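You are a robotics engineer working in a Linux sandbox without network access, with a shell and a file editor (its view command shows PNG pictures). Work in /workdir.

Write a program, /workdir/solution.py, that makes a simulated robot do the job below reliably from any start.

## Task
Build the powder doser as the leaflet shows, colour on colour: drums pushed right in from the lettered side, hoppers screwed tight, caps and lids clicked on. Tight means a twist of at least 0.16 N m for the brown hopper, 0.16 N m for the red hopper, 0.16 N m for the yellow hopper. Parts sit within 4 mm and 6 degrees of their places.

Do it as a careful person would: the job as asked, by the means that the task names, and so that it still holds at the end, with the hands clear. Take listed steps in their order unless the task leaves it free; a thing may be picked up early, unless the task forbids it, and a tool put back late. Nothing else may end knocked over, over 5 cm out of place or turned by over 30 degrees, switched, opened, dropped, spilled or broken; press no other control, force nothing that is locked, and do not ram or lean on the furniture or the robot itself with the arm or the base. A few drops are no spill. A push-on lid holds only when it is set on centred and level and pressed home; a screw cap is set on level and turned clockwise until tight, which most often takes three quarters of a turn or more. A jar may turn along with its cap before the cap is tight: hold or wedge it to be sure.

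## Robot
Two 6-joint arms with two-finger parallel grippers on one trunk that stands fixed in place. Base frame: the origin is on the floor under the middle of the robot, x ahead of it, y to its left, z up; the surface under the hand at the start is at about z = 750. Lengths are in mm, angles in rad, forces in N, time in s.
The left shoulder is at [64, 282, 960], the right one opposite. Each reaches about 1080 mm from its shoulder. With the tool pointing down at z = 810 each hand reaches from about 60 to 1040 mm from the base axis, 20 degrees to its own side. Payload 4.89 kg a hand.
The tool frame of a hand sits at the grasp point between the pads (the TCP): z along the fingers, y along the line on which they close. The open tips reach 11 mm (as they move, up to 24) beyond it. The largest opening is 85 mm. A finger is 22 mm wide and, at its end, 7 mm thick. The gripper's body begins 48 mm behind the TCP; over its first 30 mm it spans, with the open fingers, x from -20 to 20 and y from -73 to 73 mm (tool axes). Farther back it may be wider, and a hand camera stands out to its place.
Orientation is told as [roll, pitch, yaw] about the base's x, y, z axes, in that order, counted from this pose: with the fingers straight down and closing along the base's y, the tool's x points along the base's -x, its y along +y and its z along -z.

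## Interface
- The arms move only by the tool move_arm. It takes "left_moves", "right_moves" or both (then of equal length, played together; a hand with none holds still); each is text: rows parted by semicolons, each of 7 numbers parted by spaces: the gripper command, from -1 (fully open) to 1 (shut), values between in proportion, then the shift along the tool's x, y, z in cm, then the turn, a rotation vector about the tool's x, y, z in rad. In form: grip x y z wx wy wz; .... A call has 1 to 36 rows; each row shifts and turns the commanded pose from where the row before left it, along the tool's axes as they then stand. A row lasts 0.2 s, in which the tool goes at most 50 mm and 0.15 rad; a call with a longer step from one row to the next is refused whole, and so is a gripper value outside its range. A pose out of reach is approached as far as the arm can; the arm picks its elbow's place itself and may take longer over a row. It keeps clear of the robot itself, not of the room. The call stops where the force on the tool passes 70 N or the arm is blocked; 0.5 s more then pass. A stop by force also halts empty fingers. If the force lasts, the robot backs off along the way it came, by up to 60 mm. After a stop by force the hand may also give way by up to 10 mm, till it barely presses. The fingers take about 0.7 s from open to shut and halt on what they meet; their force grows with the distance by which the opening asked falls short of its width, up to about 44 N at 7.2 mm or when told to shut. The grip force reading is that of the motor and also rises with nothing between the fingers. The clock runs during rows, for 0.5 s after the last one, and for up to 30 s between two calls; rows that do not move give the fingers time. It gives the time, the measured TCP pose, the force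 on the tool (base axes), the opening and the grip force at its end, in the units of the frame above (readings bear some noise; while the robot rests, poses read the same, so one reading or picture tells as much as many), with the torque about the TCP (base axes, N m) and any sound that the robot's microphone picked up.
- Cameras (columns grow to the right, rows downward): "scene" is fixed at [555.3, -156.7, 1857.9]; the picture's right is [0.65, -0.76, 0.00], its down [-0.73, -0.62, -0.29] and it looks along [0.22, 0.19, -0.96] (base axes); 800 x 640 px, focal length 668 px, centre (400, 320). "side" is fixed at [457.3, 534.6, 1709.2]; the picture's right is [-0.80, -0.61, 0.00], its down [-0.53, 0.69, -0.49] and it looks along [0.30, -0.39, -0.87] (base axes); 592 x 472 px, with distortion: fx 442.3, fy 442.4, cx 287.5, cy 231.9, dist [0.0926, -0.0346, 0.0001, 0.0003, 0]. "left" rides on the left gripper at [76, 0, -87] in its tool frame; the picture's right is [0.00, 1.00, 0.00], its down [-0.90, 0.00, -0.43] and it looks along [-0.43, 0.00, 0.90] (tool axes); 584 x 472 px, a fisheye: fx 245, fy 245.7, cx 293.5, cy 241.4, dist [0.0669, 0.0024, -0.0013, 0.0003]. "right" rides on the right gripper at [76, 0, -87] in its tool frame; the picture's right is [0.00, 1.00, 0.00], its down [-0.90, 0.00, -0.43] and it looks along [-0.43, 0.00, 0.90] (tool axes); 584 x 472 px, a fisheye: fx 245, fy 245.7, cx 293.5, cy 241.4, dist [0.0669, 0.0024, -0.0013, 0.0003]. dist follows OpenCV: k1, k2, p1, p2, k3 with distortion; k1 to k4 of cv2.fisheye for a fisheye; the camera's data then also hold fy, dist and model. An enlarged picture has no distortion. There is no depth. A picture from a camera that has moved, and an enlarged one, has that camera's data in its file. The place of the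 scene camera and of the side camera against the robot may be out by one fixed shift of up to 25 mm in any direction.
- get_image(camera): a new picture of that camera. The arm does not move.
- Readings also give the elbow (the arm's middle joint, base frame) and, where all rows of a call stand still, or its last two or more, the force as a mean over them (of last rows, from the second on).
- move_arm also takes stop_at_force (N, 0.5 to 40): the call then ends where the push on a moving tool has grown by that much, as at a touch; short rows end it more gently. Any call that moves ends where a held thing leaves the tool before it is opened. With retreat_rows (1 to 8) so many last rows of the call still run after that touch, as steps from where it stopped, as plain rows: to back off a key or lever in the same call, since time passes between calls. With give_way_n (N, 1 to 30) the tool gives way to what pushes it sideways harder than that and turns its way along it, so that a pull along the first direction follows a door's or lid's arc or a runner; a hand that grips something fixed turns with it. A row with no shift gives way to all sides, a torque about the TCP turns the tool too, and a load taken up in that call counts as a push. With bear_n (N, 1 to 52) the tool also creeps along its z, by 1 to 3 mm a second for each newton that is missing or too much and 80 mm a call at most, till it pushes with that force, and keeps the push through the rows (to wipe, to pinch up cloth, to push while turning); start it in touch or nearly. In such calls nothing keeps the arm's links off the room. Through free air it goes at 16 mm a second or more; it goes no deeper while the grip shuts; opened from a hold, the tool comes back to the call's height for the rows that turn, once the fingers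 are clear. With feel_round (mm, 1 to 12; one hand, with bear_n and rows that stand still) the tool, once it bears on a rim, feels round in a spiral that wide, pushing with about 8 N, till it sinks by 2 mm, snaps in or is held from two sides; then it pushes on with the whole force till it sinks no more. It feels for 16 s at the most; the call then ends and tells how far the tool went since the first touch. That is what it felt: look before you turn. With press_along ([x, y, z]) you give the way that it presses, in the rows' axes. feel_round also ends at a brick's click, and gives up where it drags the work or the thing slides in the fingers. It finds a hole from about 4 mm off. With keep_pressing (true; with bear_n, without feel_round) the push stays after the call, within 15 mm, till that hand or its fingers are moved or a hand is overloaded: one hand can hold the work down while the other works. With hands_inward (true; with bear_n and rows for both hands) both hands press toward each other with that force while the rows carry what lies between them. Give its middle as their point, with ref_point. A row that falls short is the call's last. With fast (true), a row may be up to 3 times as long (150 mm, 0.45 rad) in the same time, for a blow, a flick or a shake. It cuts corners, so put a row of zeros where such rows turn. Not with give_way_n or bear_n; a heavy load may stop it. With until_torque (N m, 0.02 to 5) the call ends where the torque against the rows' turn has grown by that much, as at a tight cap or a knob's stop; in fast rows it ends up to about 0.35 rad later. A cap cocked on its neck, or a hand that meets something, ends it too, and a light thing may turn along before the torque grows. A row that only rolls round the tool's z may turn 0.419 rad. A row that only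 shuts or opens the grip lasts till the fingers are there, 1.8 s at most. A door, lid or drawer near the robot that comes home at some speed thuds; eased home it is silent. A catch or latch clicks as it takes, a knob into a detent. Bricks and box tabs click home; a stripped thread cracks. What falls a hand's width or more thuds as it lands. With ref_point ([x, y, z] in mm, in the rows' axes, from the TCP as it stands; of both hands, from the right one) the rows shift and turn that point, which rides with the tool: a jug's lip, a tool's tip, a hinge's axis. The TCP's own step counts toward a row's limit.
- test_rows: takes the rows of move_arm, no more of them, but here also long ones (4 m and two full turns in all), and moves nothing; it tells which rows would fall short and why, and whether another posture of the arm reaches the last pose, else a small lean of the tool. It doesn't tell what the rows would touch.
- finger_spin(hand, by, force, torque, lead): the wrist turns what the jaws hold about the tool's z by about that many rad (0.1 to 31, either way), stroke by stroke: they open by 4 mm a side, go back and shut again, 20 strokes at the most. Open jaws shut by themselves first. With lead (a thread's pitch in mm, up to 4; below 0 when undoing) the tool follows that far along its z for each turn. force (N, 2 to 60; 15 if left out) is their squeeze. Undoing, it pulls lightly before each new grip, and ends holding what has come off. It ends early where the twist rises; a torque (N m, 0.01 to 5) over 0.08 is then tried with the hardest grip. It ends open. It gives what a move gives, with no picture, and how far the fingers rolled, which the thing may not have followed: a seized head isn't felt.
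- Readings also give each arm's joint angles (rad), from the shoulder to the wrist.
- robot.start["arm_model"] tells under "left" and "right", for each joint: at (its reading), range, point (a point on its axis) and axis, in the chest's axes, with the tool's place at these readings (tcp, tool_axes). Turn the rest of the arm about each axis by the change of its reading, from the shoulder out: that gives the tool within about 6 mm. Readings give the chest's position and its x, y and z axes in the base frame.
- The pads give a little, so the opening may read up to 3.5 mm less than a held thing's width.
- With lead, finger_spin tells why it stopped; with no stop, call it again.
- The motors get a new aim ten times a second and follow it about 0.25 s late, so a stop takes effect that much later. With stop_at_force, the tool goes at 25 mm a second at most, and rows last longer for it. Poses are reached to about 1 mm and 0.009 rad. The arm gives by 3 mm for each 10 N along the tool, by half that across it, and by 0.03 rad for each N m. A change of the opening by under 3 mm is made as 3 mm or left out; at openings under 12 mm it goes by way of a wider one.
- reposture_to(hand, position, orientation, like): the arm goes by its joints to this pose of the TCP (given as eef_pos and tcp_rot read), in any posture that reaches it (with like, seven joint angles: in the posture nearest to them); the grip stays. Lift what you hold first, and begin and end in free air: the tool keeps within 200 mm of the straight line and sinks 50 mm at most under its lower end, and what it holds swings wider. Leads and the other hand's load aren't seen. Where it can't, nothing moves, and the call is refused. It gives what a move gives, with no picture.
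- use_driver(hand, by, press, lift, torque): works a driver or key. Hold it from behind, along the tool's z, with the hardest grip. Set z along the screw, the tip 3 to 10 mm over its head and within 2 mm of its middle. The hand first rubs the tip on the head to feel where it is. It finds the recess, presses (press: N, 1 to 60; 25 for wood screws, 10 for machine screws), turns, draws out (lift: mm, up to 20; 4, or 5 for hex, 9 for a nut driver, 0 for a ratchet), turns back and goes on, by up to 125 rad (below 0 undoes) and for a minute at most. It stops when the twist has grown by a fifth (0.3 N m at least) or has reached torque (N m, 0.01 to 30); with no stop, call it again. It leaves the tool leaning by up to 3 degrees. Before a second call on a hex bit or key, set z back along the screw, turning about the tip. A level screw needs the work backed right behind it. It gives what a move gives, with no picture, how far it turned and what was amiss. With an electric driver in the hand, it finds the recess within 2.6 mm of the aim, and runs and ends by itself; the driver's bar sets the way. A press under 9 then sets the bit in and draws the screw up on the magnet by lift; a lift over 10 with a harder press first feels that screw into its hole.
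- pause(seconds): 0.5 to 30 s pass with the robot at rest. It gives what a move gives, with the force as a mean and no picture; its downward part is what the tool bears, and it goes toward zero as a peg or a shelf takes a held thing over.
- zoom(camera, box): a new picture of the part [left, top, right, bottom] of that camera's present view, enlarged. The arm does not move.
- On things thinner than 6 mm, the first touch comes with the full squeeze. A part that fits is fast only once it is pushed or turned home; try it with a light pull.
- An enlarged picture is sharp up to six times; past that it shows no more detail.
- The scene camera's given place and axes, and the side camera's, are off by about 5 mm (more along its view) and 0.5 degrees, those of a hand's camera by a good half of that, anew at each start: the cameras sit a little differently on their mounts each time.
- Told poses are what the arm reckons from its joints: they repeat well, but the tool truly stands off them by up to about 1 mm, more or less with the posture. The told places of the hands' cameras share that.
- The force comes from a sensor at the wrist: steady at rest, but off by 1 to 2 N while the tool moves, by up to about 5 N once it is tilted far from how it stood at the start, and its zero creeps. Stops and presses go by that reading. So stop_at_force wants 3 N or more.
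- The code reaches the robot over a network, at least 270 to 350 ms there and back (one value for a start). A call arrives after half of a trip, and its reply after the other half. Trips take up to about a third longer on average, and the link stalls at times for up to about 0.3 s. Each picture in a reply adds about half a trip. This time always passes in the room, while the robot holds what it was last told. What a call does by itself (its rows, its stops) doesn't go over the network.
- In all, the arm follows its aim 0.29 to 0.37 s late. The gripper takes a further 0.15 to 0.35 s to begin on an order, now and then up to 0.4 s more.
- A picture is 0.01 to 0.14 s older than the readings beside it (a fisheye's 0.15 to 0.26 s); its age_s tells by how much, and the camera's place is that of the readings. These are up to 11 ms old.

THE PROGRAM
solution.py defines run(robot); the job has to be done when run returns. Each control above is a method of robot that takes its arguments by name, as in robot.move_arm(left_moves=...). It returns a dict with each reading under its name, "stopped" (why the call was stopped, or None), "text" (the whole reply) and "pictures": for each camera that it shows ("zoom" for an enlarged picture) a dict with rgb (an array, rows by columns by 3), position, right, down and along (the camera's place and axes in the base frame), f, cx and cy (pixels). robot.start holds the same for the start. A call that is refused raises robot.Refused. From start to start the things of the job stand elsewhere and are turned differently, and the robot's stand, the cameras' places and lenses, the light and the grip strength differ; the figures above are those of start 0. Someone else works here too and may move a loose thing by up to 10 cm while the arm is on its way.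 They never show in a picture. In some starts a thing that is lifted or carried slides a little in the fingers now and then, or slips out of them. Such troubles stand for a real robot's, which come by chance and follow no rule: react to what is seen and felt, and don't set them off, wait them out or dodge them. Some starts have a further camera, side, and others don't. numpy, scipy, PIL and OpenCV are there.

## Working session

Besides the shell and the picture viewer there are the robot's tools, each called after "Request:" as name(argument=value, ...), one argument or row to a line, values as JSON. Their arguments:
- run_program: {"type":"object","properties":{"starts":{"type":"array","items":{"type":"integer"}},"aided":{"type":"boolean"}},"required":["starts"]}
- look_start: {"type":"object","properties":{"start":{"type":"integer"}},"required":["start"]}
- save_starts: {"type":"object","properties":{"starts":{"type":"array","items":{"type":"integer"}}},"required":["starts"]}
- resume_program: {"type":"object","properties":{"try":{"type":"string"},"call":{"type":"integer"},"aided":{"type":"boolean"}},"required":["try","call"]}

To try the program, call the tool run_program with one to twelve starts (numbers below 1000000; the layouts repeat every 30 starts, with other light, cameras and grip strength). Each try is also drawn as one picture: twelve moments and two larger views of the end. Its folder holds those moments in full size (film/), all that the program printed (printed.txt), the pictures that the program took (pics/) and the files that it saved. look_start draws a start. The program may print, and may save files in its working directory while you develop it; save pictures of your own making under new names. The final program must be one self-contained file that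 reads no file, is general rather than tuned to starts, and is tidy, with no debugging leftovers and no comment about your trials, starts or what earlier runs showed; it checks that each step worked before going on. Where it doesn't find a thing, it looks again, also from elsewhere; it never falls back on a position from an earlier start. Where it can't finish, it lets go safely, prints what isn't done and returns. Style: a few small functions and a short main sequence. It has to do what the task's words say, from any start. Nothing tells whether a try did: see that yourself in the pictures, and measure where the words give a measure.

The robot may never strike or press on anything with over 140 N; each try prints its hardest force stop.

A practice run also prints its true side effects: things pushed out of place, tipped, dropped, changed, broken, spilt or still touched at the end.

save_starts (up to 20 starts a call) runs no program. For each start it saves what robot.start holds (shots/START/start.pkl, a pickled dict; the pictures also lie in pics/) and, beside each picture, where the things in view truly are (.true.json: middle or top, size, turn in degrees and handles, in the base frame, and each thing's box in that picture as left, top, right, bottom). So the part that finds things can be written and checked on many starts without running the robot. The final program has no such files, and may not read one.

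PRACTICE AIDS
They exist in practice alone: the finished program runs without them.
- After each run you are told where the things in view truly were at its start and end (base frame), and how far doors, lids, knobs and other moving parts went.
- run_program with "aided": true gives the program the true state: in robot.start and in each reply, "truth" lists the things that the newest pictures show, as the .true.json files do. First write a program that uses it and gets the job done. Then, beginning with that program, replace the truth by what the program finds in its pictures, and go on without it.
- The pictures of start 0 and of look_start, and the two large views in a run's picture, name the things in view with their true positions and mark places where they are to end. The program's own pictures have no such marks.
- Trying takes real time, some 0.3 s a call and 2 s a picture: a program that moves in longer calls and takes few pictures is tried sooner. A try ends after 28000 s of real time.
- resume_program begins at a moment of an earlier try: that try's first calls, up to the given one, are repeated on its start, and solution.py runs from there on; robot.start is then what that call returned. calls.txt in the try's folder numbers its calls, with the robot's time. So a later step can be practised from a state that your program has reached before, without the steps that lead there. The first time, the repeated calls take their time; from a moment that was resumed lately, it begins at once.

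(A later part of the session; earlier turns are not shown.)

```bash
cd /workdir/dev/src; cat 10_geom.py 20_solids.py 25_parts.py
```

```text
"""Builds the powder doser.

Every part has a solid model.  The hand cameras find the parts by fitting these models to
pictures, a planner picks grasps (setting a part down on the way where it has to be turned),
and each joint is made by feel and then checked by sight.  Lengths in mm, angles in rad.
"""
from copy import copy
from dataclasses import dataclass
from functools import cache, cached_property, partial
from itertools import product

import cv2
import numpy as np
from scipy.spatial import cKDTree
from scipy.spatial.transform import Rotation

# ---------------------------------------------------------------- poses

X, Y, Z = np.eye(3)
DOWN = np.diag([-1.0, 1.0, -1.0])
inv = np.linalg.inv
norm = np.linalg.norm


def pose(p=(0, 0, 0), R=None):
    T = np.eye(4)
    T[:3, 3] = p
    if R is not None:
        T[:3, :3] = R
    return T


def shift(x=0.0, y=0.0, z=0.0):
    return pose((x, y, z))


def turn(axis, angle):
    return pose(R=Rotation.from_rotvec(np.multiply(axis, angle)).as_matrix())


def apply(T, points):
    return points @ np.swapaxes(T[..., :3, :3], -1, -2) + (T[:3, 3] if T.ndim == 2 else T[..., None, :3, 3])


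def unit(v):
    return v / np.maximum(norm(v, axis=-1, keepdims=True), 1e-9)


def rotvec(R):
    return Rotation.from_matrix(R[..., :3, :3]).as_rotvec()


def angle_between(a, b):
    return np.arccos(np.clip(np.sum(unit(a) * unit(b), -1), -1, 1))


def stride(a, b):
    """How far apart two poses are; 0.01 rad counts as a millimetre."""
    return max(norm((a - b)[:3, 3]), 100 * norm(rotvec(inv(a) @ b)))


def swing(a, b):
    """The least turn that takes direction a to direction b."""
    return turn(unit(np.cross(a, b)), angle_between(a, b))


def levelled(T, point):
    """The pose tipped about one of its points till its z is upright."""
    middle = pose(apply(T, point))
    return middle @ swing(T[:3, 2], Z) @ inv(middle) @ T


def heading(v):
    return np.arctan2(v[..., 1], v[..., 0])


def grid(*axes):
    return np.stack(np.meshgrid(*axes, indexing="ij"), -1).reshape(-1, len(axes)).astype(float)


def spaced(low, high, step):
    """Midpoints of equal pieces of an interval, each at most `step` long."""
    n = max(1, int(np.ceil(abs(high - low) / step)))
    return low + (high - low) * (np.arange(n) + 0.5) / n


def around(n):
    return np.arange(n) * 2 * np.pi / n


# ---------------------------------------------------------------- solid models

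STEP = 2.0


def line(a, b):
    a, b = np.array(a, float), np.array(b, float)
    t = spaced(0, 1, STEP / norm(b - a))
    return a + t[:, None] * (b - a), np.tile(unit(b - a), (len(t), 1))


def loop(*corners):
    return [line(a, b) for a, b in zip(corners, corners[1:] + corners[:1])]


def circle(r, z, frame=np.eye(4)):
    a = spaced(0, 2 * np.pi, STEP / r)
    points = np.c_[r * np.cos(a), r * np.sin(a), np.full(len(a), z)]
    return apply(frame, points), np.c_[-np.sin(a), np.cos(a), 0 * a] @ frame[:3, :3].T


class Box:
    """A block centred on x, y; its upright edges may be rounded."""

    def __init__(self, size, z, at=(0, 0), rounded=0.0):
        self.half = np.array([size[0], size[1], z[1] - z[0]]) / 2
        self.mid = np.array([*at, (z[0] + z[1]) / 2])
        self.rounded = rounded

    def inside(self, p):
        d = np.abs(p - self.mid) - self.half
        corner = np.maximum(d[..., :2] + self.rounded, 0)
        return (d.max(-1) <= 0) & (np.sum(corner ** 2, -1) <= self.rounded ** 2)

    def curves(self):
        found = []
        for k in range(2 if self.rounded > 2 else 3):
            along = np.eye(3)[k] * (self.half[k] - self.rounded)
            for signs in grid([-1, 1], [-1, 1]):
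                middle = self.half * np.insert(signs, k, 0)
                if k == 2:
                    middle -= np.sign(middle) * 0.3 * self.rounded
                found.append(line(self.mid + middle - along, self.mid + middle + along))
        return found

    def skin(self):
        faces = []
        for k in range(3):
            axes = [[-h, h] if i == k else spaced(-h, h, 2 * STEP) for i, h in enumerate(self.half)]
            faces.append(grid(*axes) + self.mid)
        return np.vstack(faces)

    def limbs(self, eye):
        return []


class Lathe:
    """A body of revolution, from its closed (radius, height) profile."""

    def __init__(self, profile, frame=np.eye(4), smooth=()):
        self.profile, self.frame, self.smooth = np.array(profile, float), frame, smooth
        self.low = self.profile.min(0) * [0, 1] - [0, 1]
        self.section = np.zeros((np.ceil(self.profile.max(0) - self.low + 1) * 10).astype(int)[::-1], np.uint8)
        cv2.fillPoly(self.section, [np.rint((self.profile - self.low) * 10).astype(np.int32)], 1)
        sides = [(a, b) for a, b in zip(self.profile, np.roll(self.profile, -1, 0)) if a[0] + b[0] > 0]
        self.rings = np.vstack([np.c_[line(a, b)] for a, b in sides])

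    def inside(self, p):
        p = apply(inv(self.frame), p)
        rows, columns = self.section.shape
        i = np.clip(np.rint((p[..., 2] - self.low[1]) * 10), 0, rows - 1).astype(int)
        j = np.clip(np.rint(np.hypot(p[..., 0], p[..., 1]) * 10), 0, columns - 1).astype(int)
        return self.section[i, j] > 0

    def curves(self):
        return [circle(r, z, self.frame) for i, (r, z) in enumerate(self.profile) if r > 0 and i not in self.smooth]

    def skin(self):
        return np.vstack([circle(r, z, self.frame)[0][::2] for r, z in self.rings[::2, :2]])

    def limbs(self, eye):
        """The outline that the curved faces show to an eye at this point."""
        eye = apply(inv(self.frame), eye)
        r, z, dr, dz = self.rings[np.abs(self.rings[:, 3]) > 0.3].T
        cosine = (r - dr / dz * (z - eye[2])) / max(np.hypot(eye[0], eye[1]), 1e-6)
        r, z, dr, dz, cosine = (v[np.abs(cosine) < 0.97] for v in (r, z, dr, dz, cosine))
        found = []
        for side in (-1, 1):
            a = heading(eye) + side * np.arccos(cosine)
            c, s = np.cos(a), np.sin(a)
            out = np.c_[c * dz, s * dz, -dr]
            found.append((apply(self.frame, np.c_[r * c, r * s, z]),
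                          *(v @ self.frame[:3, :3].T for v in (np.c_[dr * c, dr * s, dz], out))))
        return found


def rod(r, z, at=(0, 0)):
    return Lathe([(0, z[0]), (r, z[0]), (r, z[1]), (0, z[1])], shift(*at))


class Solid:
    """Bodies with holes cut from them; knows its surface and the edges that a camera sees."""

    CELL = 0.5
    PROBES = unit(grid(*[[-1, -0.3, 0.3, 1]] * 3))
    OUTLOOKS = unit(np.array([p for p in grid(*[range(-3, 4)] * 3) if np.abs(p).max() == 3]))

    def __init__(self, bodies, holes=(), marks=(), glass=()):
        self.bodies, self.holes, self.glass = list(bodies), list(holes), list(glass)
        shapes = self.bodies + self.holes
        skin = np.vstack([s.skin() for s in shapes])
        on, out = self.outward(skin)
        self.skin, self.skin_out = skin[on], out[on]
        curves = [c for s in shapes for c in s.curves()] + list(marks)
        points, tangents = (np.vstack(c) for c in zip(*curves))
        on, out = self.outward(points)
        self.edges = points[on], tangents[on], out[on]
        self.hull = np.vstack([self.skin, self.edges[0]] + [g.skin() for g in self.glass])
        self.low, self.high = self.hull.min(0) - 1, self.hull.max(0) + 1
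        self.middle, self.radius = (self.low + self.high) / 2, norm(self.high - self.low) / 2
        axes = [np.arange(a, b + self.CELL, self.CELL) for a, b in zip(self.low, self.high)]
        self.cells = np.stack([self.inside(grid([x], *axes[1:])).reshape(len(axes[1]), -1) for x in axes[0]])
        self.outer = ~self.hides(self.skin + 0.7 * self.skin_out, self.skin + 99 * self.skin_out)

    def inside(self, p):
        return np.any([b.inside(p) for b in self.bodies], 0) & ~np.any([h.inside(p) for h in self.holes], 0)

    def outward(self, points):
        """Which points lie on the surface, and the way out from each."""
        free = ~self.inside(points[:, None] + 0.6 * self.PROBES)
        return (free.mean(1) > 0.05) & (free.mean(1) < 0.97), unit(free @ self.PROBES)

    def hides(self, points, eye):
        """Whether the solid stands between each point and the eye."""
        rays = unit(eye - points)
        with np.errstate(divide="ignore", invalid="ignore"):
            ends = np.sort([(self.low - points) / rays, (self.high - points) / rays], 0)
        enter, leave = np.maximum(np.nanmax(ends[0], 1), 0), np.nanmin(ends[1], 1)
        hidden = enter < leave
        if hidden.any():
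            t = enter[hidden, None] + np.arange(0, (leave - enter)[hidden].max(), 1.0)
            path = (points[hidden] - self.low)[:, None] + t[..., None] * rays[hidden, None]
            index = np.rint(path / self.CELL).astype(int).transpose(2, 0, 1)
            hidden[hidden] = self.cells.take(np.ravel_multi_index(index, self.cells.shape, mode="clip")).any(1)
        return hidden

    def seen_edges(self, eye, grain=1.0):
        """Points and tangents of the edges and outlines seen from the eye, one to each grain of the picture."""
        limbs = [limb for body in self.bodies + self.glass for limb in body.limbs(eye)]
        points, tangents, out = (np.vstack(v) for v in zip(*limbs, self.edges))
        rays = unit(eye - points)
        front = np.flatnonzero(np.sum(rays * out, 1) > -0.85)
        seen = front[~self.hides(points[front] + 0.7 * out[front], eye)]
        flat = rays[seen] @ np.linalg.svd([eye - self.middle])[2][1:].T * norm(eye - self.middle)
        seen = seen[np.sort(np.unique(np.floor(flat / grain) @ [1e4, 1], return_index=True)[1])]
        return points[seen], tangents[seen]

    def seen_skin(self, eye, count):
        facing = np.flatnonzero(self.outer & (np.sum(unit(eye - self.skin) * self.skin_out, 1) > 0.15))
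        facing = facing[::max(1, len(facing) // count)]
        return self.skin[facing][~self.hides(self.skin[facing] + 0.7 * self.skin_out[facing], eye)]

    @cache
    def sketch(self, outlook):
        """A few edge points, their tangents and a few face points, as seen from one of the outlooks."""
        eye = self.middle + 500 * self.OUTLOOKS[outlook]
        points, tangents = self.seen_edges(eye, 4.0)
        return [v[spaced(0, len(v), len(v) / (n - 0.5)).astype(int)]
                for v, n in ((points, 48), (tangents, 48), (self.seen_skin(eye, 40), 16))]

    def sketches(self, eyes):
        outlooks = ((eyes - self.middle) @ self.OUTLOOKS.T).argmax(1)
        return [np.array(v) for v in zip(*map(self.sketch, outlooks))]


# ---------------------------------------------------------------- the parts

QUARTER = np.pi / 2
STATIONS = {"brown": 85.0, "red": 0.0, "yellow": -85.0}
POSTS = (145.0, -145.0)
AXLE = turn(Y, QUARTER)
UPRIGHT, UPSIDE_DOWN, LYING = np.eye(4), turn(X, np.pi), turn(X, QUARTER)
ROUND = [turn(Z, a) for a in around(24)]


@dataclass(eq=False)
class Kind:
    """A sort of part."""

    name: str
    solid: Solid
    rests: list  # the ways it can lie
    sector: float  # how far it can turn about its own z before it looks alike; 0 for a round part
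    pinches: list  # closing axis, width, point gripped, depths of the tips past it (best first), drawback
    spins: list  # turns that leave it the same
    twins: list  # motions that hardly change its looks
    lead: float = 0.0  # how far from its seat it first meets its host
    proud: float = 0.0  # how far from its seat it is let go, to be driven home
    brinks: tuple = ()  # ways to stand it on edge so that it settles upright when let go

    @property
    def seatings(self):
        """The turns in which it can take its seat.  A drum is free to turn there; its pocket is best up."""
        return np.array(self.twins if self is DRUM else self.spins)

    def grounded(self, T):
        """The pose turned like T, with its middle over the origin and its lowest point at height 0."""
        R = pose(R=T[:3, :3])
        x, y, _ = apply(R, self.solid.middle)
        return shift(-x, -y, -apply(R, self.solid.hull)[:, 2].min()) @ R

    @cached_property
    def turns(self):
        """Its rests, at headings that lie some 7 mm apart at its rim."""
        found = []
        for rest in self.rests:
            sector = self.sector if abs(rest[2, 2]) > 0.999 else 2 * np.pi
            found += [turn(Z, a) @ self.grounded(rest) for a in spaced(-sector / 2, sector / 2, 7 / self.solid.radius)]
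        return np.array(found)

    @cached_property
    def stances(self):
        """All the ways it can be set down, apart from its heading; the brinks come last."""
        poses = np.array([self.grounded(rest @ twin) for rest in self.rests for twin in self.twins])
        distinct = np.unique(np.rint(poses[:, 2, :3] * 50).astype(int), axis=0, return_index=True)[1]
        return np.array([*poses[np.sort(distinct)], *map(self.grounded, self.brinks)])

    @property
    def landings(self):
        """For each stance, the one in which it comes to rest."""
        return np.r_[np.arange(len(self.stances) - len(self.brinks)), np.zeros(len(self.brinks), int)]

    def obscurity(self, grip):
        """Seen through its mouth, a glass part is hard to measure."""
        return float(bool(self.solid.glass) and angle_between(apply(grip, EYE) - self.solid.middle, Z) < 0.7)

    @cached_property
    def grips(self):
        """Tool poses in the part's frame that can hold it, with their widths and drawbacks."""
        found = []
        for axis, width, point, depths, drawback in self.pinches:
            for pitch, (rank, depth) in product(around(24), enumerate(depths)):
                grip = pose(point) @ swing(Y, axis) @ turn(Y, pitch) @ shift(z=depth - tip(width))
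                found += [(G, width, drawback + 0.3 * rank + self.obscurity(G)) for G in (grip, grip @ turn(Z, np.pi))
                          if not fouls(apply(inv(G), self.solid.hull[::2]), width)]
        return [np.array(column) for column in zip(*found)]


PLINTH = Kind(
    "plinth",
    Solid([Box((110, 330), (0, 16), rounded=10)],
          [rod(23.4, (6, 16), (0, y)) for y in STATIONS.values()] + [Box((36.8, 16.8), (6, 16), (0, y)) for y in POSTS]),
    rests=[UPRIGHT], sector=QUARTER, pinches=[], spins=[UPRIGHT], twins=[UPRIGHT])
BRIDGE = Kind(
    "bridge",
    Solid([Box((56, 324), (0, 16), rounded=5)],
          [Box((22.8, 22.8), (0, 16), (0, y)) for y in STATIONS.values()] + [rod(6.5, (0, 16), (0, y)) for y in POSTS],
          [side for y in STATIONS.values()
           for side in loop((-25.8, y - 18, 16), (-15.8, y - 18, 16), (-15.8, y + 18, 16), (-25.8, y + 18, 16))]),
    rests=[UPRIGHT], sector=QUARTER, pinches=[(X, 56, (0, y, 8), (5, 2), abs(y) / 30) for y in (-30, 0, 30)],
    spins=[UPRIGHT], twins=[UPRIGHT], lead=26)
POST = Kind(
    "upright",
    Solid([Box((54, 16), (0, 68.5)), Box((36, 16), (-10, 0)), Lathe([(0, 68), (6, 68), (6, 94), (4.2, 96), (0, 96)])]),
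    rests=[UPRIGHT, LYING, AXLE], sector=np.pi,
    pinches=[(Y, 16, (0, 0, 52), (14, 6), 0), (X, 54, (0, 0, 48), (10, 4, 1), 0.5)],
    spins=ROUND[::12], twins=[UPRIGHT], lead=10)
CUP = Kind(
    "cup",
    Solid([Lathe([(0, 0), (20.5, 0), (22.3, 1.5), (22.3, 12), (26.7, 35.8), (24.4, 35.8), (20, 12), (18.3, 3), (0, 3)],
                 smooth=(3, 6))]),
    rests=[UPRIGHT, turn(X, 1.44), UPSIDE_DOWN], sector=0, pinches=[(Y, 53.4, (0, 0, 34), (14, 9), 0)],
    spins=ROUND, twins=[UPRIGHT, shift(z=36) @ UPSIDE_DOWN], lead=10)
CAP = Kind(
    "cap",
    Solid([Lathe([(7.3, 0), (11.3, 0), (11.3, 14.2), (8.5, 17), (0, 17), (0, 13), (6.25, 13), (6.25, 1.3)])]),
    rests=[UPRIGHT, LYING, UPSIDE_DOWN], sector=0, pinches=[(Y, 22.6, (0, 0, 8.5), (5.5, 3, 1, -1.5), 0)],
    spins=ROUND, twins=[UPRIGHT, shift(z=17) @ UPSIDE_DOWN], lead=9, proud=1.5)
HOUSING = Kind(
    "housing",
    Solid([Box((43.6, 43.6), (0.2, 33.8), rounded=1), Box((22, 22), (-14, 1)),
           Lathe([(0, 33), (17, 33), (17, 34), (17, 42.5), (15.5, 44), (0, 44)], smooth=(4,))],
          [Lathe([(0, 44), (13.7, 44), (13.7, 36), (4, 27), (4, 20), (0, 20)]),
           Lathe([(0, -21.8), (11.9, -21.8), (10.4, -20.3), (10.4, 16), (0, 16)], shift(z=17) @ AXLE)]),
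    rests=[UPRIGHT, LYING, UPSIDE_DOWN], sector=QUARTER,
    pinches=[(Y, 43.6, (0, 0, 17), (9, 3), 0), (X, 43.6, (0, 0, 17), (9, 3), 0.3)],
    spins=[UPRIGHT], twins=ROUND[::6], lead=14)
DRUM = Kind(
    "drum",
    Solid([Lathe([(0, -16), (11.5, -16), (13.2, -14.2), (13.2, 0), (10, 0), (10, 35), (8.3, 36.7), (0, 36.7)], AXLE)],
          marks=loop(*[(x, side * y, np.sqrt(100 - y * y)) for x, side in ((15.7, 1), (27.7, -1)) for y in (-5, 0, 5)])),
    rests=[turn(Y, 0.09), inv(AXLE)], sector=2 * np.pi,
    pinches=[(turn(X, a)[:3, 1], width, (x, 0, 0), (8, 4), drawback) for a in around(24)[:12]
             for width, x, drawback in ((26.4, -10, 0), (20, 16, 0.6))],
    spins=[UPRIGHT], twins=[turn(X, a) for a in around(18)], lead=36.7, proud=11)
HOPPER = Kind(
    "hopper",
    Solid([Lathe([(17.5, 0.8), (21.4, 0.8), (21.4, 12.1), (17.8, 12.1)]),
           Lathe([(28.3, 41), (28.3, 77.3), (27.6, 77.3), (27, 72), (27, 55), (27.6, 41)], smooth=(2, 3, 4, 5))],
          glass=[Lathe([(20, 12), (28, 32), (28, 79.6), (26, 79.6), (26, 32), (18, 12)])]),
    rests=[UPRIGHT, LYING, UPSIDE_DOWN], sector=0,
    pinches=[(Y, 56.4, (0, 0, 62), (10, 5), 0), (Y, 56.4, (0, 0, 46), (10, 5), 0.1), (Z, 78.8, (0, 0, 40.2), (-8,), 2)],
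    spins=ROUND, twins=[UPRIGHT, shift(z=118.3) @ UPSIDE_DOWN], lead=8.7, proud=4.3)
LID = Kind(
    "lid",
    Solid([Lathe([(0, -6), (22, -6), (24, -4), (24, 0), (28.8, 0), (28.8, 3.5), (27.5, 4.8), (9, 4.8), (9, 18.5),
                  (7.2, 20.3), (0, 20.3)], smooth=(6,))]),
    rests=[UPRIGHT, turn(X, np.pi - 0.64), UPSIDE_DOWN], sector=0,
    pinches=[(Y, 18, (0, 0, 13), (5.5, 3, 0.5), 0), (Y, 57.6, (0, 0, 2), (6, 3), 1)],
    spins=ROUND, twins=[UPRIGHT], lead=6, proud=1.4, brinks=(turn(X, 1.25),))


class Part:
    """One thing of the kit, and the seat that it is to take in its host."""

    def __init__(self, kind, paint, host=None, seat=(0, 0, 0)):
        self.kind, self.solid, self.paint, self.host, self.seat = kind, kind.solid, paint, host, pose(seat)
        self.station = seat[1] + (host.station if host else 0)
        self.pose, self.doubted, self.done = None, False, False
        self.built, self.fast = host is None, not kind.proud  # set into its seat; driven home

    def __str__(self):
        return f"{self.paint} {self.kind.name}" if self.paint in STATIONS else self.kind.name

    @property
    def middle(self):
        return apply(self.pose, self.solid.middle)

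    @property
    def hull(self):
        return apply(self.pose, self.solid.hull)

    @property
    def way_out(self):
        return self.host.pose[:3, :3] @ (-X if self.kind is DRUM else Z)

    def goal(self, out=0.0):
        """Its pose when it stands so far out of its seat."""
        return pose(out * self.way_out) @ self.host.pose @ self.seat

    @property
    def berths(self):
        """Poses that it may have in its seat or on the way in; a drum droops as it comes out."""
        if not self.built or not self.host:
            return []
        if self.kind is not DRUM:
            return [self.goal(out) for out in {0, self.kind.proud}]
        return [self.goal() @ turn(Y, -1.2 / (33.5 - out)) @ shift(x=-out) for out in range(0, 30, 4)]

    def errors(self):
        """How far it stands out of its seat, how far beside it, and by what angle it is turned from it."""
        goal = self.goal()
        offset = self.middle - apply(goal, self.solid.middle)
        axis = 0 if self.kind is DRUM else 2
        angle = angle_between(goal[:3, axis], self.pose[:3, axis])
        if self.kind.sector and self.kind is not DRUM:
            angle = norm(rotvec(inv(goal) @ self.pose @ self.kind.spins), axis=1).min()
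        return offset @ self.way_out, norm(np.cross(offset, self.way_out)), angle

    def sink(self, out=0.0):
        """Takes it to have been driven in till it stands so far out."""
        self.pose = pose((out - self.errors()[0]) * self.way_out) @ self.pose

    @property
    def engaged(self):
        """Whether it still sticks in its seat, however little."""
        out, aside, _ = self.errors() if self.host.built else (np.inf, 0, 0)
        return -5 < out < self.kind.lead and aside < 12

    @property
    def entered(self):
        out, aside, angle = self.errors()
        return out < self.kind.proud + max(3.5, self.kind.lead / 4) and aside < 5 and angle < 0.17

    @property
    def home(self):
        if not self.built or not self.host:
            return self.built
        out, aside, angle = self.errors()
        return self.fast and np.hypot(out, aside) < (2.3 if self.kind is DRUM else 3.0) and angle < 0.085

    @property
    def finished(self):
        return not self.host or (self.done and self.host.finished)


def kit():
    """All parts, in the order of the leaflet."""
    plinth = Part(PLINTH, "slate")
    bridge = Part(BRIDGE, "beech", plinth, (0, 0, 86))
    colours = sorted(STATIONS, key=lambda colour: abs(STATIONS[colour]))
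    housings = [Part(HOUSING, colour, bridge, (0, STATIONS[colour], 16)) for colour in colours]
    hoppers = [Part(HOPPER, housing.paint, housing, (0, 0, 34.5)) for housing in housings]
    return [plinth, *(Part(CUP, "white", plinth, (0, STATIONS[colour], 6)) for colour in colours),
            *(Part(POST, "beech", plinth, (0, y, 16)) for y in POSTS), bridge,
            *(Part(CAP, "black", bridge, (0, y, 16.5)) for y in POSTS), *housings,
            *(Part(DRUM, "white", housing, (-22, 0, 17)) for housing in housings), *hoppers,
            *(Part(LID, hopper.paint, hopper, (0, 0, 77.7)) for hopper in hoppers)]
```

```bash
cd /workdir/dev/src; cat 30_arm.py 40_vision.py
```

```text
# ---------------------------------------------------------------- arms

BASE = np.array([60.0, 420.0, 960.0])
UPPER_ARM, FOREARM, WRIST_ASIDE, WRIST_OUT, HAND = 425.0, 392.0, 134.0, 100.0, 242.0
WIDEST, SLACK = 85.0, 11.0
EYE = np.array([76.0, 0.0, -87.0])  # about where the camera rides on the gripper
SPRING = 0.3  # how far the arm gives for each newton


class Mishap(Exception):
    """Something did not go as planned."""


def tip(gap):
    """How far the fingertips stand beyond the TCP at this opening."""
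    return np.sqrt(57.5 ** 2 - (gap / 2 - 5.5) ** 2) - 32.5


def hand_boxes(gap):
    """The gripper as boxes (low corner, high corner) in the tool frame; the fingers come first."""
    y, z = gap / 2, tip(gap)
    finger = np.array([[(-11, y, z - 37.5), (11, y + 7, z)],
                       [(-7.5, y + 7, z - 38), (7.5, y + 15, z - 6.5)],
                       [(-19.5, y, -62), (19.5, y + 18, z - 37.5)],
                       [(-15, y + 18, -62), (15, y + 33, z - 42)]])
    body = [[(-20, -42, -100), (20, 42, -48)], [(-15, -73, -95), (15, 73, -58)],
            [(-56, -38, -125), (38, 38, -82)], [(38, -16, -125), (98, 16, -82)]]
    return np.vstack([finger, np.sort(finger * [1, -1, 1], 1), body])


def swept_boxes(width):
    """The room that the gripper takes while it closes on, or lets go of, something of this width."""
    shut, ajar = hand_boxes(width), hand_boxes(min(width + SLACK, WIDEST) if width else 0)
    return np.stack([np.minimum(shut, ajar)[:, 0], np.maximum(shut, ajar)[:, 1]], 1)


def fouls(points, width):
    """Whether the gripper would meet any of these points (tool frame) on its way to a grip."""
    low, high = swept_boxes(width + 1.5).transpose(1, 0, 2)[:, :, None]
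    return bool(((points > low - [1.5, 0, 999]) & (points < high + [1.5, 0, 1.5])).all(-1).any())


@cache
def hand_points(width):
    """Points along the edges and over the ends of the gripper's boxes."""
    points = []
    for i, (low, high) in enumerate(swept_boxes(width)):
        axes = [np.linspace(a, b, int((b - a) / (5 if i in (0, 1, 4, 5) else 14)) + 2) for a, b in zip(low, high)]
        p = grid(*axes)
        points.append(p[(p[:, 2] == high[2]) | (np.sum((p == low) | (p == high), 1) >= 2)])
    return np.vstack(points)


def lean(tools):
    return angle_between(tools[..., :3, 2], -Z)


def aimed(yaw, tilt=0.0, toward=0.0):
    """The tool pointing down, turned by `yaw`, then leant so that it points toward a heading."""
    return turn([np.sin(toward), -np.cos(toward), 0], tilt) @ turn(Z, yaw) @ pose(R=DOWN)


def fingertip(aims, point, push):
    """Tool poses, turned like the aims, that bring the edge of the shut fingertips leading a push to a point."""
    edges = np.clip(100 * aims[:, :3, 0] @ push, -11, 11)
    return np.array([pose(point) @ aim @ shift(-edge, 0, -tip(0)) for aim, edge in zip(aims, edges)])


class Posture:
    """The arm's joints for tool poses, and the strain of getting there (inf: out of reach)."""

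    def __init__(self, side, tools):
        mirror = np.array([1, side, 1])
        along, across = tools[..., :3, 2] * mirror, tools[..., :3, 0] * mirror
        wrist = tools[..., :3, 3] * mirror - BASE - HAND * along
        span = np.maximum(np.hypot(wrist[..., 0], wrist[..., 1]), WRIST_ASIDE + 1)
        swing = heading(wrist) + np.arcsin(WRIST_ASIDE / span)
        out = np.stack([np.cos(swing), np.sin(swing), 0 * swing], -1)
        aside = np.cross(Z, out)
        spindle = unit(np.cross(along, aside))
        knuckle = wrist - WRIST_OUT * spindle + WRIST_ASIDE * aside
        ahead, up = np.sum(knuckle * out, -1), knuckle[..., 2]
        cosine = (ahead ** 2 + up ** 2 - UPPER_ARM ** 2 - FOREARM ** 2) / (2 * UPPER_ARM * FOREARM)
        bend = np.arccos(np.clip(cosine, -1, 1))
        lift = np.arctan2(ahead, up) - np.arctan2(FOREARM * np.sin(bend), UPPER_ARM + FOREARM * np.cos(bend))
        elbow = UPPER_ARM * (np.sin(lift)[..., None] * out + np.cos(lift)[..., None] * Z)
        self.neutral = -spindle * mirror
        self.roll = side * np.arctan2(np.sum(np.cross(spindle, across) * along, -1), -np.sum(spindle * across, -1))
        sideways = np.abs(np.sum(along * aside, -1))
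        fine = (bend > 0.22) & (bend < 2.7) & (ahead > 130) & (sideways < 0.93) & (np.abs(self.roll) < 2.95)
        strain = 3 * np.maximum(0.6 - bend, 0) + 0.04 * self.roll ** 2 + 5 * np.maximum(sideways - 0.75, 0)
        self.strain = np.where(fine, strain, np.inf)
        links = [wrist + 105 * along, wrist + 50 * along, wrist, wrist - WRIST_OUT * spindle, knuckle]
        links += [knuckle + t * (elbow - knuckle) for t in (0.2, 0.4, 0.6, 0.8, 1.0)]
        self.links = (np.stack(links, -2) + BASE) * mirror
        self.radii = np.array([42, 45, 60, 60, 62, 48, 48, 48, 48, 70])


class Arm:
    """One arm with its gripper and camera; remembers the latest readings."""

    def __init__(self, robot, name):
        self.robot, self.name, self.side = robot, name, 1 if name == "left" else -1
        self.load = self.grip = self.other = None  # the part held, the tool's pose in its frame, the other arm
        self.opening, self.width, self.staying, self.snaps = WIDEST, 0.0, False, 0
        self.rest = pose((430, 520 * self.side, 1050), DOWN)
        self.read(robot.start)
        self.lens = robot.start["pictures"][name]
        self.camera = Camera(inv(self.pose) @ camera_pose(self.lens))

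    def read(self, reply):
        told = {key[len(self.name) + 1:]: value for key, value in reply.items() if key.startswith(self.name + "_")}
        self.pose = pose(told["eef_pos"], Rotation.from_euler("xyz", told["tcp_rot"]).as_matrix() @ DOWN)
        self.force, self.gap, self.stopped = np.array(told["wrist_force"]), told["finger_gap"], reply["stopped"] or ""
        self.snaps += any("heard" in row and "snap" in row for row in reply["text"].splitlines())
        if self.load:
            self.load.pose = self.pose @ inv(self.grip)
            if self.gap < 4:
                lost, self.load = self.load, None
                raise Mishap(f"the {lost} slipped out of the fingers")

    def posture(self, tools):
        return Posture(self.side, tools)

    def play(self, steps, **options):
        """Plays steps, each a pose relative to the one before; false if the robot stopped early."""
        grip = 1 - 2 * self.opening / WIDEST
        rows = [" ".join(f"{v:.5f}" for v in (grip, *step[:3, 3] / 10, *rotvec(step))) for step in steps]
        for first in range(0, len(rows), 36):
            self.read(self.robot.move_arm(**{self.name + "_moves": ";".join(rows[first:first + 36])}, **options))
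            if "left the tool" in self.stopped:
                self.read(self.robot.pause(seconds=1))
                raise Mishap(f"something slipped in the {self.name} hand")
            if self.stopped:
                return False
        return True

    def between(self, a, b, fractions):
        """Poses on the straight way from a to b, with the wrist rolling within its range."""
        t = np.asarray(fractions)[:, None]
        way = np.tile(np.eye(4), (len(t), 1, 1))
        way[:, :3, 3] = a[:3, 3] * (1 - t) + b[:3, 3] * t
        way[:, :3, 2] = along = unit(a[:3, 2] * (1 - t) + b[:3, 2] * t)
        roll = self.posture(a).roll * (1 - t) + self.posture(b).roll * t
        way[:, :3, 0] = Rotation.from_rotvec(-along * roll).apply(self.posture(way).neutral)
        way[:, :3, 1] = np.cross(along, way[:, :3, 0])
        return way

    def move(self, *goals, step=45.0, **options):
        """Goes through the goals in straight lines, by at most `step` a row, and eases to a halt."""
        way = [self.pose]
        for goal in goals:
            fine = [way[-1], *self.between(way[-1], goal, np.linspace(0, 1, 21)[1:])]
            hops = inv(fine[:-1]) @ fine[1:]
            rows = 20 * max(norm(hops[:, :3, 3], axis=1).max() / step, norm(rotvec(hops), axis=1).max() / 0.14)
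            count = max(1, int(np.ceil(rows)))
            ticks = np.arange(1.0, count + 1)
            if goal is goals[-1] and rows * step > 12 and step > 6:
                ticks = np.r_[ticks[:-1], count - 0.25, count - 0.04, count]
            way += list(self.between(way[-1], goal, ticks / count))
        return self.play(inv(way[:-1]) @ way[1:], **options)

    def go(self, *goals, **options):
        """A move that is meant to get through; a short one with a load is made warily."""
        if self.load and norm((self.pose - goals[-1])[:3, 3]) < 60 and len(goals) == 1:
            options.update(stop_at_force=15)
        if not self.move(*goals, **options) or norm((self.pose - goals[-1])[:3, 3]) > 20:
            raise Mishap(f"the {self.name} arm was held up ({self.stopped or 'out of reach'})")

    def settle(self, goal):
        """Goes to a nearby goal and takes up what error is left."""
        for _ in range(2):
            if stride(self.pose, goal) > 1.1:
                self.go(goal, step=15)

    def feel(self, goal, force, step=1.5):
        """Creeps toward a goal and eases off at a touch; true if it touched."""
        start, before = self.pose, self.force
        if self.move(goal, step=step, stop_at_force=force):
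            return False
        back = unit((start - goal)[:3, 3])
        self.move(pose(back * np.clip(SPRING * ((self.force - before) @ back - 2), 0, 8)) @ self.pose, step=5)
        return True

    def wriggle(self, way):
        """Bears along a way and feels round in a spiral, till what it holds sinks in."""
        self.play([np.eye(4)] * 3, bear_n=10, feel_round=3, press_along=(way @ self.pose[:3, :3]).tolist())

    def jaws(self, opening):
        self.opening = float(np.clip(opening, 0, WIDEST))
        self.play([np.eye(4)] * 2)

    def foresee(self, tool):
        """A blank view, as the hand camera would have it past its load from this pose."""
        axes = dict(zip(("right", "down", "along", "position"), (tool @ self.camera.told)[:3].T))
        view = View({"rgb": np.zeros((200, 200, 3)), "f": 90, "cx": 100, "cy": 100, **axes}, self.camera, self.gap)
        return view.behind([(self.load.solid, tool @ inv(self.grip))])

    def picture(self, points, margin=12.0):
        """An enlarged picture from the hand camera that takes in these points."""
        p = apply(inv(self.pose @ self.camera.mount), points)
        slopes = np.clip(p[:, :2] / np.maximum(p[:, 2:], 1), -1.4, 1.4)
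        middle = (slopes.max(0) + slopes.min(0)) / 2
        half = max(np.ptp(slopes, axis=0).max() / 2 + margin / np.median(p[:, 2]), 0.2)
        rim = middle + half * np.array([(-1, -1), (-1, 1), (1, -1), (1, 1)])
        off = norm(rim, axis=1, keepdims=True)
        angle = np.arctan(off)
        bent = angle * np.polyval([*self.lens["dist"][::-1], 1], angle ** 2)
        pixels = rim / off * bent * self.lens["f"] + [self.lens["cx"], self.lens["cy"]]
        box = np.clip([*pixels.min(0), *pixels.max(0)], 0, self.lens["rgb"].shape[1::-1] * 2)
        picture = self.robot.zoom(camera=self.name, box=[int(round(v)) for v in box])["pictures"]["zoom"]
        return View(picture, self.camera, self.gap)


# ---------------------------------------------------------------- seeing


TABLE = 750.0
AREA = (420, -660), (1160, 660)
PLAN_HEIGHT, PLAN_CELL, SLANTS = TABLE + 20, 2.0, 8
# Middle and spread of log(red / green), log(green / blue) and log(brightness), with white at 0.
PAINTS = {"slate": ((0.0, 0.0, -0.8), (0.1, 0.1, 0.35)), "beech": ((0.25, 0.38, -0.25), (0.08, 0.12, 0.45)),
          "white": ((0.02, 0.04, -0.1), (0.08, 0.1, 0.6)), "black": ((0.03, 0.03, -1.4), (0.13, 0.15, 0.4)),
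          "brown": ((0.43, 0.3, -0.8), (0.14, 0.15, 0.5)), "red": ((1.0, 0.14, -0.4), (0.28, 0.16, 0.7)),
          "yellow": ((0.17, 1.15, -0.2), (0.13, 0.38, 0.7))}


def likeness(colours, paint):
    """How well colours agree with a paint, from 0 to 1."""
    r, g, b = np.moveaxis(np.log(colours + 0.02), -1, 0)
    tones = r - g, g - b, np.maximum(r, np.maximum(g, b))
    return np.exp(-0.5 * sum(((tone - middle) / spread) ** 2 for tone, middle, spread in zip(tones, *PAINTS[paint])))


def camera_pose(picture):
    axes = np.c_[picture["right"], picture["down"], picture["along"]]
    return pose(picture["position"], Rotation.from_matrix(axes).as_matrix())


def sample(image, pixels):
    if not len(pixels):
        return np.zeros(pixels.shape[:-1] + image.shape[2:], np.float32)
    maps = pixels.reshape(len(pixels), -1, 2).astype(np.float32)
    found = cv2.remap(image, maps, None, cv2.INTER_LINEAR, borderMode=cv2.BORDER_CONSTANT)
    return found.reshape(pixels.shape[:-1] + image.shape[2:]).astype(np.float32)


class Camera:
    """A hand camera: its place on the gripper as told, the correction found for that, its colour cast."""

    def __init__(self, told):
        self.told, self.fix, self.cast = told, np.eye(4), np.ones(3)

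    @property
    def mount(self):
        return self.told @ self.fix

    def balance(self, views):
        """Takes the colour cast from the bright parts of its views."""
        colours = np.vstack([view.image[::8, ::8].reshape(-1, 3) / view.white for view in views])
        bright = colours[colours.min(1) > 0.6]
        self.cast = np.median(bright / bright.max(1, keepdims=True), 0)


class View:
    """A picture from a hand camera, with the gripper masked out."""

    def __init__(self, picture, camera, gap):
        self.camera, self.told = camera, camera_pose(picture)
        self.f, self.centre = picture["f"], np.array([picture["cx"], picture["cy"]]) - 0.5
        self.image = cv2.GaussianBlur(picture["rgb"].astype(np.uint16) * 256, (0, 0), 0.8)
        self.free = np.zeros(self.image.shape[:2], np.uint8)
        self.free[3:-3, 3:-3] = 1
        tool = self.told @ inv(camera.told)
        for low, high in [*hand_boxes(gap)[:8], np.array([(-20, -42, -100), (20, 42, -54)])]:
            self.blank(apply(tool, grid(*np.c_[low - 1.5, high + 1.5])))
        self.white = np.percentile(self.image[::6, ::6].max(-1), 85)
        self.screens = []

    def blank(self, points):
        """Leaves out the part of the picture that these points span."""
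        cv2.fillConvexPoly(self.free, cv2.convexHull(self.project(points).clip(-9999, 9999).astype(np.int32)), 0)

    def behind(self, screens):
        """The same view, knowing of solids that may stand in the way."""
        view = copy(self)
        view.screens = screens
        vars(view).pop("plan", None)
        return view

    @property
    def pose(self):
        return self.told @ self.camera.fix

    @property
    def eye(self):
        return self.pose[:3, 3]

    def project(self, points):
        p = apply(inv(self.pose), points)
        return self.f * p[..., :2] / np.maximum(p[..., 2:], 1) + self.centre

    def sees(self, points):
        seen = sample(self.free, self.project(points)) > 0
        for solid, T in self.screens:
            seen[seen] = ~solid.hides(apply(inv(T), points[seen]), apply(inv(T), self.eye))
        return seen

    def colours(self, points):
        """Colours at points, with white at about 1."""
        return sample(self.image, self.project(points)) / (self.white * self.camera.cast).astype(np.float32)

    def flatten(self, points):
        """Where the rays through points meet the level plane of the plan."""
        eye = self.eye
        return eye[:2] + (points[..., :2] - eye[:2]) * (eye[2] - PLAN_HEIGHT) / (eye[2] - points[..., 2:])

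    def level(self, image, corner, cell, shape, height):
        """The image as it would lie on a level plane; rows go along x."""
        K = np.array([[self.f, 0, self.centre[0]], [0, self.f, self.centre[1]], [0, 0, 1]])
        plane = np.array([[0, cell, corner[0]], [cell, 0, corner[1]], [0, 0, height], [0, 0, 1]])
        return cv2.warpPerspective(image, K @ inv(self.pose)[:3] @ plane, tuple(map(int, shape[::-1])),
                                   flags=cv2.INTER_LINEAR | cv2.WARP_INVERSE_MAP)

    @cached_property
    def plan(self):
        """The picture laid flat, as maps of edges by their slant and of paints; and the maps' corner."""
        rays = np.c_[(grid(*[(0, len(self.free))] * 2) - self.centre) / self.f, np.ones(4)] @ self.pose[:3, :3].T
        rays[:, 2] = np.minimum(rays[:, 2], -0.6 * norm(rays[:, :2], axis=1))
        ground = self.flatten(self.eye + rays)
        where = ground.min(0), PLAN_CELL / 2, np.ceil(np.ptp(ground, axis=0) / PLAN_CELL) * 2, PLAN_HEIGHT
        blur = 0.4 * self.f / (self.eye[2] - PLAN_HEIGHT)
        image = cv2.GaussianBlur(self.image, (0, 0), blur) if blur > 0.8 else self.image
        colours = self.level(image, *where) / (self.white * self.camera.cast).astype(np.float32)
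        free = cv2.erode(self.level(self.free, *where), np.ones((5, 5)), borderValue=0)
        logs = np.log(colours + 0.15)
        gx, gy = (cv2.Sobel(logs, -1, *order, scale=1 / 8) for order in ((0, 1), (1, 0)))
        xx, yy, xy = (np.einsum("ijk,ijk->ij", a, b) for a, b in ((gx, gx), (gy, gy), (gx, gy)))
        sharp = np.maximum(xx + yy - cv2.blur(xx + yy, (5, 5)), 0)
        strength = free * sharp / (sharp + 0.025 ** 2)
        slant = np.arctan2(-2 * xy, yy - xx + 1e-12)
        maps = [2 * cv2.GaussianBlur(strength * (np.cos(slant - a) + 0.3 * np.cos(2 * (slant - a))), (0, 0), 2.0)
                [::2, ::2] for a in around(SLANTS).astype(np.float32)]
        maps += [free[::2, ::2] * likeness(colours[::2, ::2], paint) for paint in PAINTS]
        return np.pad((np.clip(maps, -1, 1) * 100).astype(np.int8), [(0, 0), (1, 1), (1, 1)]), where[0] - PLAN_CELL

    def hints(self, paint, point, radius):
        """Whether there is some of a paint, and something with edges, round a point."""
        maps, corner = self.plan
        (i, j), (k, l) = ((self.flatten(point) - corner + [[-radius], [radius]]) / PLAN_CELL).clip(0).astype(int)
        window = maps[:, i:k, j:l]
        return min(np.sum(window[SLANTS + list(PAINTS).index(paint)] > 50), np.sum(window[:SLANTS] > 35) / 3) > 20

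    def match(self, solid, paint, turns, spots):
        """How well the solid suits the picture at each spot (rows) in each turn (columns)."""
        maps, corner = self.plan
        middle = spots.mean(0)
        placed = pose(middle) @ turns
        points, tangents, faces = solid.sketches(apply(inv(placed), self.eye[None])[:, 0])
        edges = self.flatten(apply(placed, points))
        slants = np.rint(heading(self.flatten(apply(placed, points + tangents)) - edges) * SLANTS / np.pi) % SLANTS
        layers = np.c_[slants, np.full(faces.shape[:2], SLANTS + list(PAINTS).index(paint))].astype(int)
        cells = np.rint((np.hstack([edges, self.flatten(apply(placed, faces))]) - corner) / PLAN_CELL).astype(int)
        steps = np.rint((self.flatten(spots + placed[0, :3, :3] @ solid.middle + turns[0, :3, 3])
                         - self.flatten(apply(placed[0], solid.middle))) / PLAN_CELL).astype(int)
        low, high = cells.min((0, 1)) + steps.min(0), cells.max((0, 1)) + steps.max(0) + 1
        rows, columns = (np.arange(a, b).clip(0, n - 1) for a, b, n in zip(low, high, maps.shape[1:]))
        window = maps[:, rows[:, None], columns]
        strides = np.array([len(columns), 1])
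        index = (layers * window[0].size + (cells - low) @ strides)[..., None] + steps @ strides
        values = window.ravel().take(index)
        return values[:, :48].sum(1, dtype=np.int16).T / 4800, values[:, 48:].sum(1, dtype=np.int16).T / 1600

    def edges_near(self, points, tangents, reach):
        """For each model edge point: the way across it, how far that way a pictured edge lies, its strength."""
        rays = points - self.eye
        across = unit(np.cross(rays, tangents))
        pixel = np.median(rays @ self.pose[:3, 2]) / self.f
        width = max(reach, 2 * pixel)
        step = max(pixel / 2, width / 16)
        offsets = step * np.arange(-int(width / step) - 2, int(width / step) + 3)
        middle = self.project(points)
        sideways, along = ((self.project(points + 0.1 * v) - middle) * 10 for v in (across, tangents))
        strip = middle[:, None] + offsets[:, None] * sideways[:, None]
        colours = sum(sample(self.image, strip + k * 2 * unit(along)[:, None]) for k in (-1, 0, 1)) / (3 * self.white)
        slope = norm(colours[:, 2:] - colours[:, :-2], axis=-1) / (colours[:, 1:-1].mean(-1) + 0.15)
        before, here, after = slope[:, :-2], slope[:, 1:-1], slope[:, 2:]
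        strength = ((here > before) & (here >= after)) * here ** 2 / (here ** 2 + 0.04 ** 2)
        best = np.arange(len(points)), (strength * np.exp(-1.4 * (offsets[2:-2] / width) ** 2)).argmax(1)
        fraction = (before - after)[best] / np.minimum(2 * (before - 2 * here + after)[best], -1e-6)
        seen = (sample(self.free, strip[:, [0, -1]]) > 0).all(1)
        return across, offsets[2:-2][best[1]] + step * fraction.clip(-1, 1), strength[best] * seen, width


def outline(solid, T, view):
    """The solid's edges that the view can see, in the solid's own frame."""
    eye = apply(inv(T), view.eye)
    points, tangents = solid.seen_edges(eye, 3 * norm(eye - solid.middle) / view.f)
    seen = view.sees(apply(T, points + 1.5 * unit(eye - points))) & (angle_between(tangents, points - eye) > 0.2)
    return points[seen], tangents[seen]


def misfit(solid, T, view, edges, reach):
    """Weighted offsets of pictured edges from the model's, with the points and ways that they act along."""
    points = apply(T, edges[0])
    across, offset, strength, width = view.edges_near(points, edges[1] @ T[:3, :3].T, reach)
    weight = np.sqrt(strength / (1 + (2.5 * offset / width) ** 2))
    return points, across * weight[:, None], offset * weight


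def nudge(twist, about):
    """The motion by a shift and a turn (in mm at 30 mm from the point `about`)."""
    return pose(about + twist[:3]) @ turn(twist[3:], 1 / 30) @ pose(-about)


def levers(points, ways, about):
    return np.c_[ways, np.cross(points - about, ways) / 30]


def springs(shifts, turns, R=np.eye(3)):
    """How stiffly a fit is tied to its guess, along and about the axes R."""
    axes = np.kron(np.eye(2), R)
    return axes @ np.diag([*shifts, *turns]) @ axes.T


def fit(solid, guess, views, reaches=(3, 2, 1.2, 0.7), stiffness=np.eye(6) * 0.1):
    """Moves a solid from a guess until its edges lie on those in the pictures."""
    T, moved = guess, np.zeros(6)
    for reach in reaches:
        outlines = [(view, outline(solid, T, view)) for view in views]
        for _ in range(2):
            middle = apply(T, solid.middle)
            H, b = stiffness + np.eye(6), -stiffness @ moved
            for points, ways, offsets in (misfit(solid, T, v, e, reach) for v, e in outlines if len(e[0]) > 5):
                J = levers(points, ways, middle)
                H, b = H + J.T @ J, b + J.T @ offsets
            twist = np.linalg.solve(H, b)
            T, moved = nudge(twist, middle) @ T, moved + twist
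    return T


def support(solid, T, views):
    """How well the pictures bear out each of the solid's visible edge points, from 0 to 1."""
    shares = [np.zeros(10)]
    for view in views:
        points, tangents = outline(solid, T, view)
        if len(points) > 5:
            _, offset, strength, width = view.edges_near(apply(T, points), tangents @ T[:3, :3].T, 1.2)
            shares.append(strength * np.exp(-(2 * offset / width) ** 2))
    return np.concatenate(shares)


def best_fit(solid, guesses, views, *options):
    """The best fit from several guesses, and its support; the first guess is kept unless another is clearly better."""
    fits = [fit(solid, T, views, *options) for T in guesses]
    shares = [support(solid, T, views) for T in fits]
    merits = [share.sum() / np.sqrt(len(share)) for share in shares]
    best = np.argmax([1.07 * merits[0], *merits[1:]])
    return fits[best], shares[best].mean()


def calibrate(camera, solid, T, views):
    """Finds the camera's true place on its gripper from views of one solid; returns the solid's pose."""
    for reach in (5, 4, 3, 2, 1.2, 0.7, 0.5):
        outlines = [(view, outline(solid, T, view)) for view in views]
        for _ in range(3):
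            middle = apply(T, solid.middle)
            H, b = np.eye(12), np.zeros(12)
            for view, edges in outlines:
                points, ways, offsets = misfit(solid, T, view, edges, reach)
                own = levers(apply(inv(view.pose), points), ways @ view.pose[:3, :3], 0)
                J = np.c_[levers(points, ways, middle), -own]
                H, b = H + J.T @ J, b + J.T @ offsets
            twist = np.linalg.solve(H, b)
            T, camera.fix = nudge(twist[:6], middle) @ T, camera.fix @ nudge(twist[6:], np.zeros(3))
    return T


def best_views(views, point, solid, count):
    """The views that would best show a solid at a point: all of it, large, and from above."""
    ball = point + min(0.7 * solid.radius, 60) * np.vstack([np.eye(3), -np.eye(3), np.zeros(3)])
    rated = [(v.sees(ball).mean() ** 3 * v.f * (v.eye - point)[2] / norm(v.eye - point) ** 2, v) for v in views]
    rated.sort(key=lambda pair: -pair[0])
    return [view for rating, view in rated[:count] if rating > 0.25 * rated[0][0]]


def painted(solid, paint, T, views):
    """The share of the solid's visible faces that show its paint."""
    shares = [np.zeros(3)]
    for view in views:
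        points = apply(T, solid.seen_skin(apply(inv(T), view.eye), 80))
        shares.append(likeness(view.colours(points), paint)[view.sees(points)])
    return np.concatenate(shares).mean()


def tilted(solid, T):
    """A pose tipped every way, by as much as lifts the solid's rim 10 mm, or by 0.28 at the most."""
    middle = pose(apply(T, solid.middle))
    hull = apply(inv(middle) @ T, solid.hull)
    axes = [turn(Z, a)[:3, 0] for a in around(8) + heading(T[:3, 1])]
    return [middle @ turn(axis, min(0.28, 10 / np.cross(axis, hull)[:, 2].max())) @ inv(middle) @ T for axis in axes]


def best_match(solid, paint, turns, spots, views):
    edges, faces = np.mean([view.match(solid, paint, turns, spots) for view in views], 0)
    scores = (edges + 0.03) * (faces + 0.1)
    spot, k = np.unravel_index(scores.argmax(), scores.shape)
    return scores[spot, k], pose(spots[spot]) @ turns[k]


def rate(solid, paint, T, views):
    return support(solid, T, views).mean() * np.sqrt(painted(solid, paint, T, views))


def trust(part, T, views):
    """How well pictures bear out a part at a pose: mostly by its edges, as sheen can hide its paint."""
    colour = min(4 * painted(part.solid, part.paint, T, views), 1)
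    return support(part.solid, T, views).mean() * np.sqrt(colour) / (0.75 if part.solid.glass else 1)


def merit(solid, paint, T, views):
    """Like the rating, but it gains by explaining more of the pictures."""
    shares = support(solid, T, views)
    return shares.sum() * np.sqrt(painted(solid, paint, T, views) / len(shares))


def rematch(solid, paint, guess, views):
    """The best match near a rough pose."""
    middle = apply(guess, solid.middle)
    spots = middle + grid(*[range(-6, 7, 2)] * 2, range(-9, 10, 3))
    turns = [turn(Z, k * 3 / solid.radius) @ pose(-middle) @ guess for k in (-1, 0, 1)]
    return best_match(solid, paint, np.array(turns), spots, views)


def polish(kind, paint, guess, views, rounds=3):
    """The best pose near a guess and its rating; tries the part's twins, tilts and other heights too."""
    solid = kind.solid

    def likeliest(starts, count):
        return [T for _, T in sorted((rematch(solid, paint, T, views) for T in starts), key=lambda m: -m[0])[:count]]

    def winner(starts):
        fits = [fit(solid, T, views, (3, 1.5, 0.8)) for T in starts]
        return max(((merit(solid, paint, T, views), T) for T in fits), key=lambda pair: pair[0])

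    best, T = winner([guess] + likeliest([guess @ twin for twin in kind.twins], 1))
    for _ in range(rounds):
        middle = pose(apply(T, solid.middle))
        level = min(kind.turns, key=lambda rest: norm(rest[2, :3] - T[2, :3]))
        starts = [shift(z=dz) @ middle @ swing(T[:3, :3] @ level[2, :3], Z) @ inv(middle) @ T
                  for dz in (-5, 5)]
        starts += likeliest([T @ twin for twin in kind.twins[1:]], 2)
        starts += likeliest([tipped for U in [T] + starts[2:3] for tipped in tilted(solid, U)], 3)
        score, found = winner(starts)
        if score > best:
            T = found
        if score < 1.03 * best:
            break
        best = score
    return rate(solid, paint, T, views), T


def leading(solid, rated, count):
    """The best of some rated poses that lie apart."""
    kept = []
    for rating, T in sorted(rated, key=lambda pair: -pair[0]):
        if len(kept) < count and all(norm(apply(T - U, solid.middle)) > 12 for _, U in kept):
            kept.append((rating, T))
    return kept


def sightings(kind, paint, views, low, high, count):
    """Rated poses at which the views show such a part within a rectangle of the table, best first."""
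    solid = kind.solid
    tile = grid(*[spaced(-24, 24, 4)] * 2, (-20, -9))
    rough = []
    for middle in grid(spaced(low[0], high[0], 48), spaced(low[1], high[1], 48), [PLAN_HEIGHT]):
        near = best_views(views, middle, solid, 4)
        if near and np.mean([view.hints(paint, middle, 20 + solid.radius / 2) for view in near]) >= 0.5:
            rough.append(best_match(solid, paint, kind.turns, tile + middle, near))
    found = leading(solid, rough, 8 * count)
    for keep, refine in ((3 * count + 1, partial(rematch, solid, paint)),
                         (count + 2, partial(polish, kind, paint, rounds=0)), (count + 2, partial(polish, kind, paint))):
        rated = []
        for _, guess in found:
            near = best_views(views, apply(guess, solid.middle), solid, 4) or views[:1]
            rating, T = refine(guess, near)
            rated.append((rating * min(len(near) / 3, 1), T))
        found = leading(solid, rated, keep)
    return found
```

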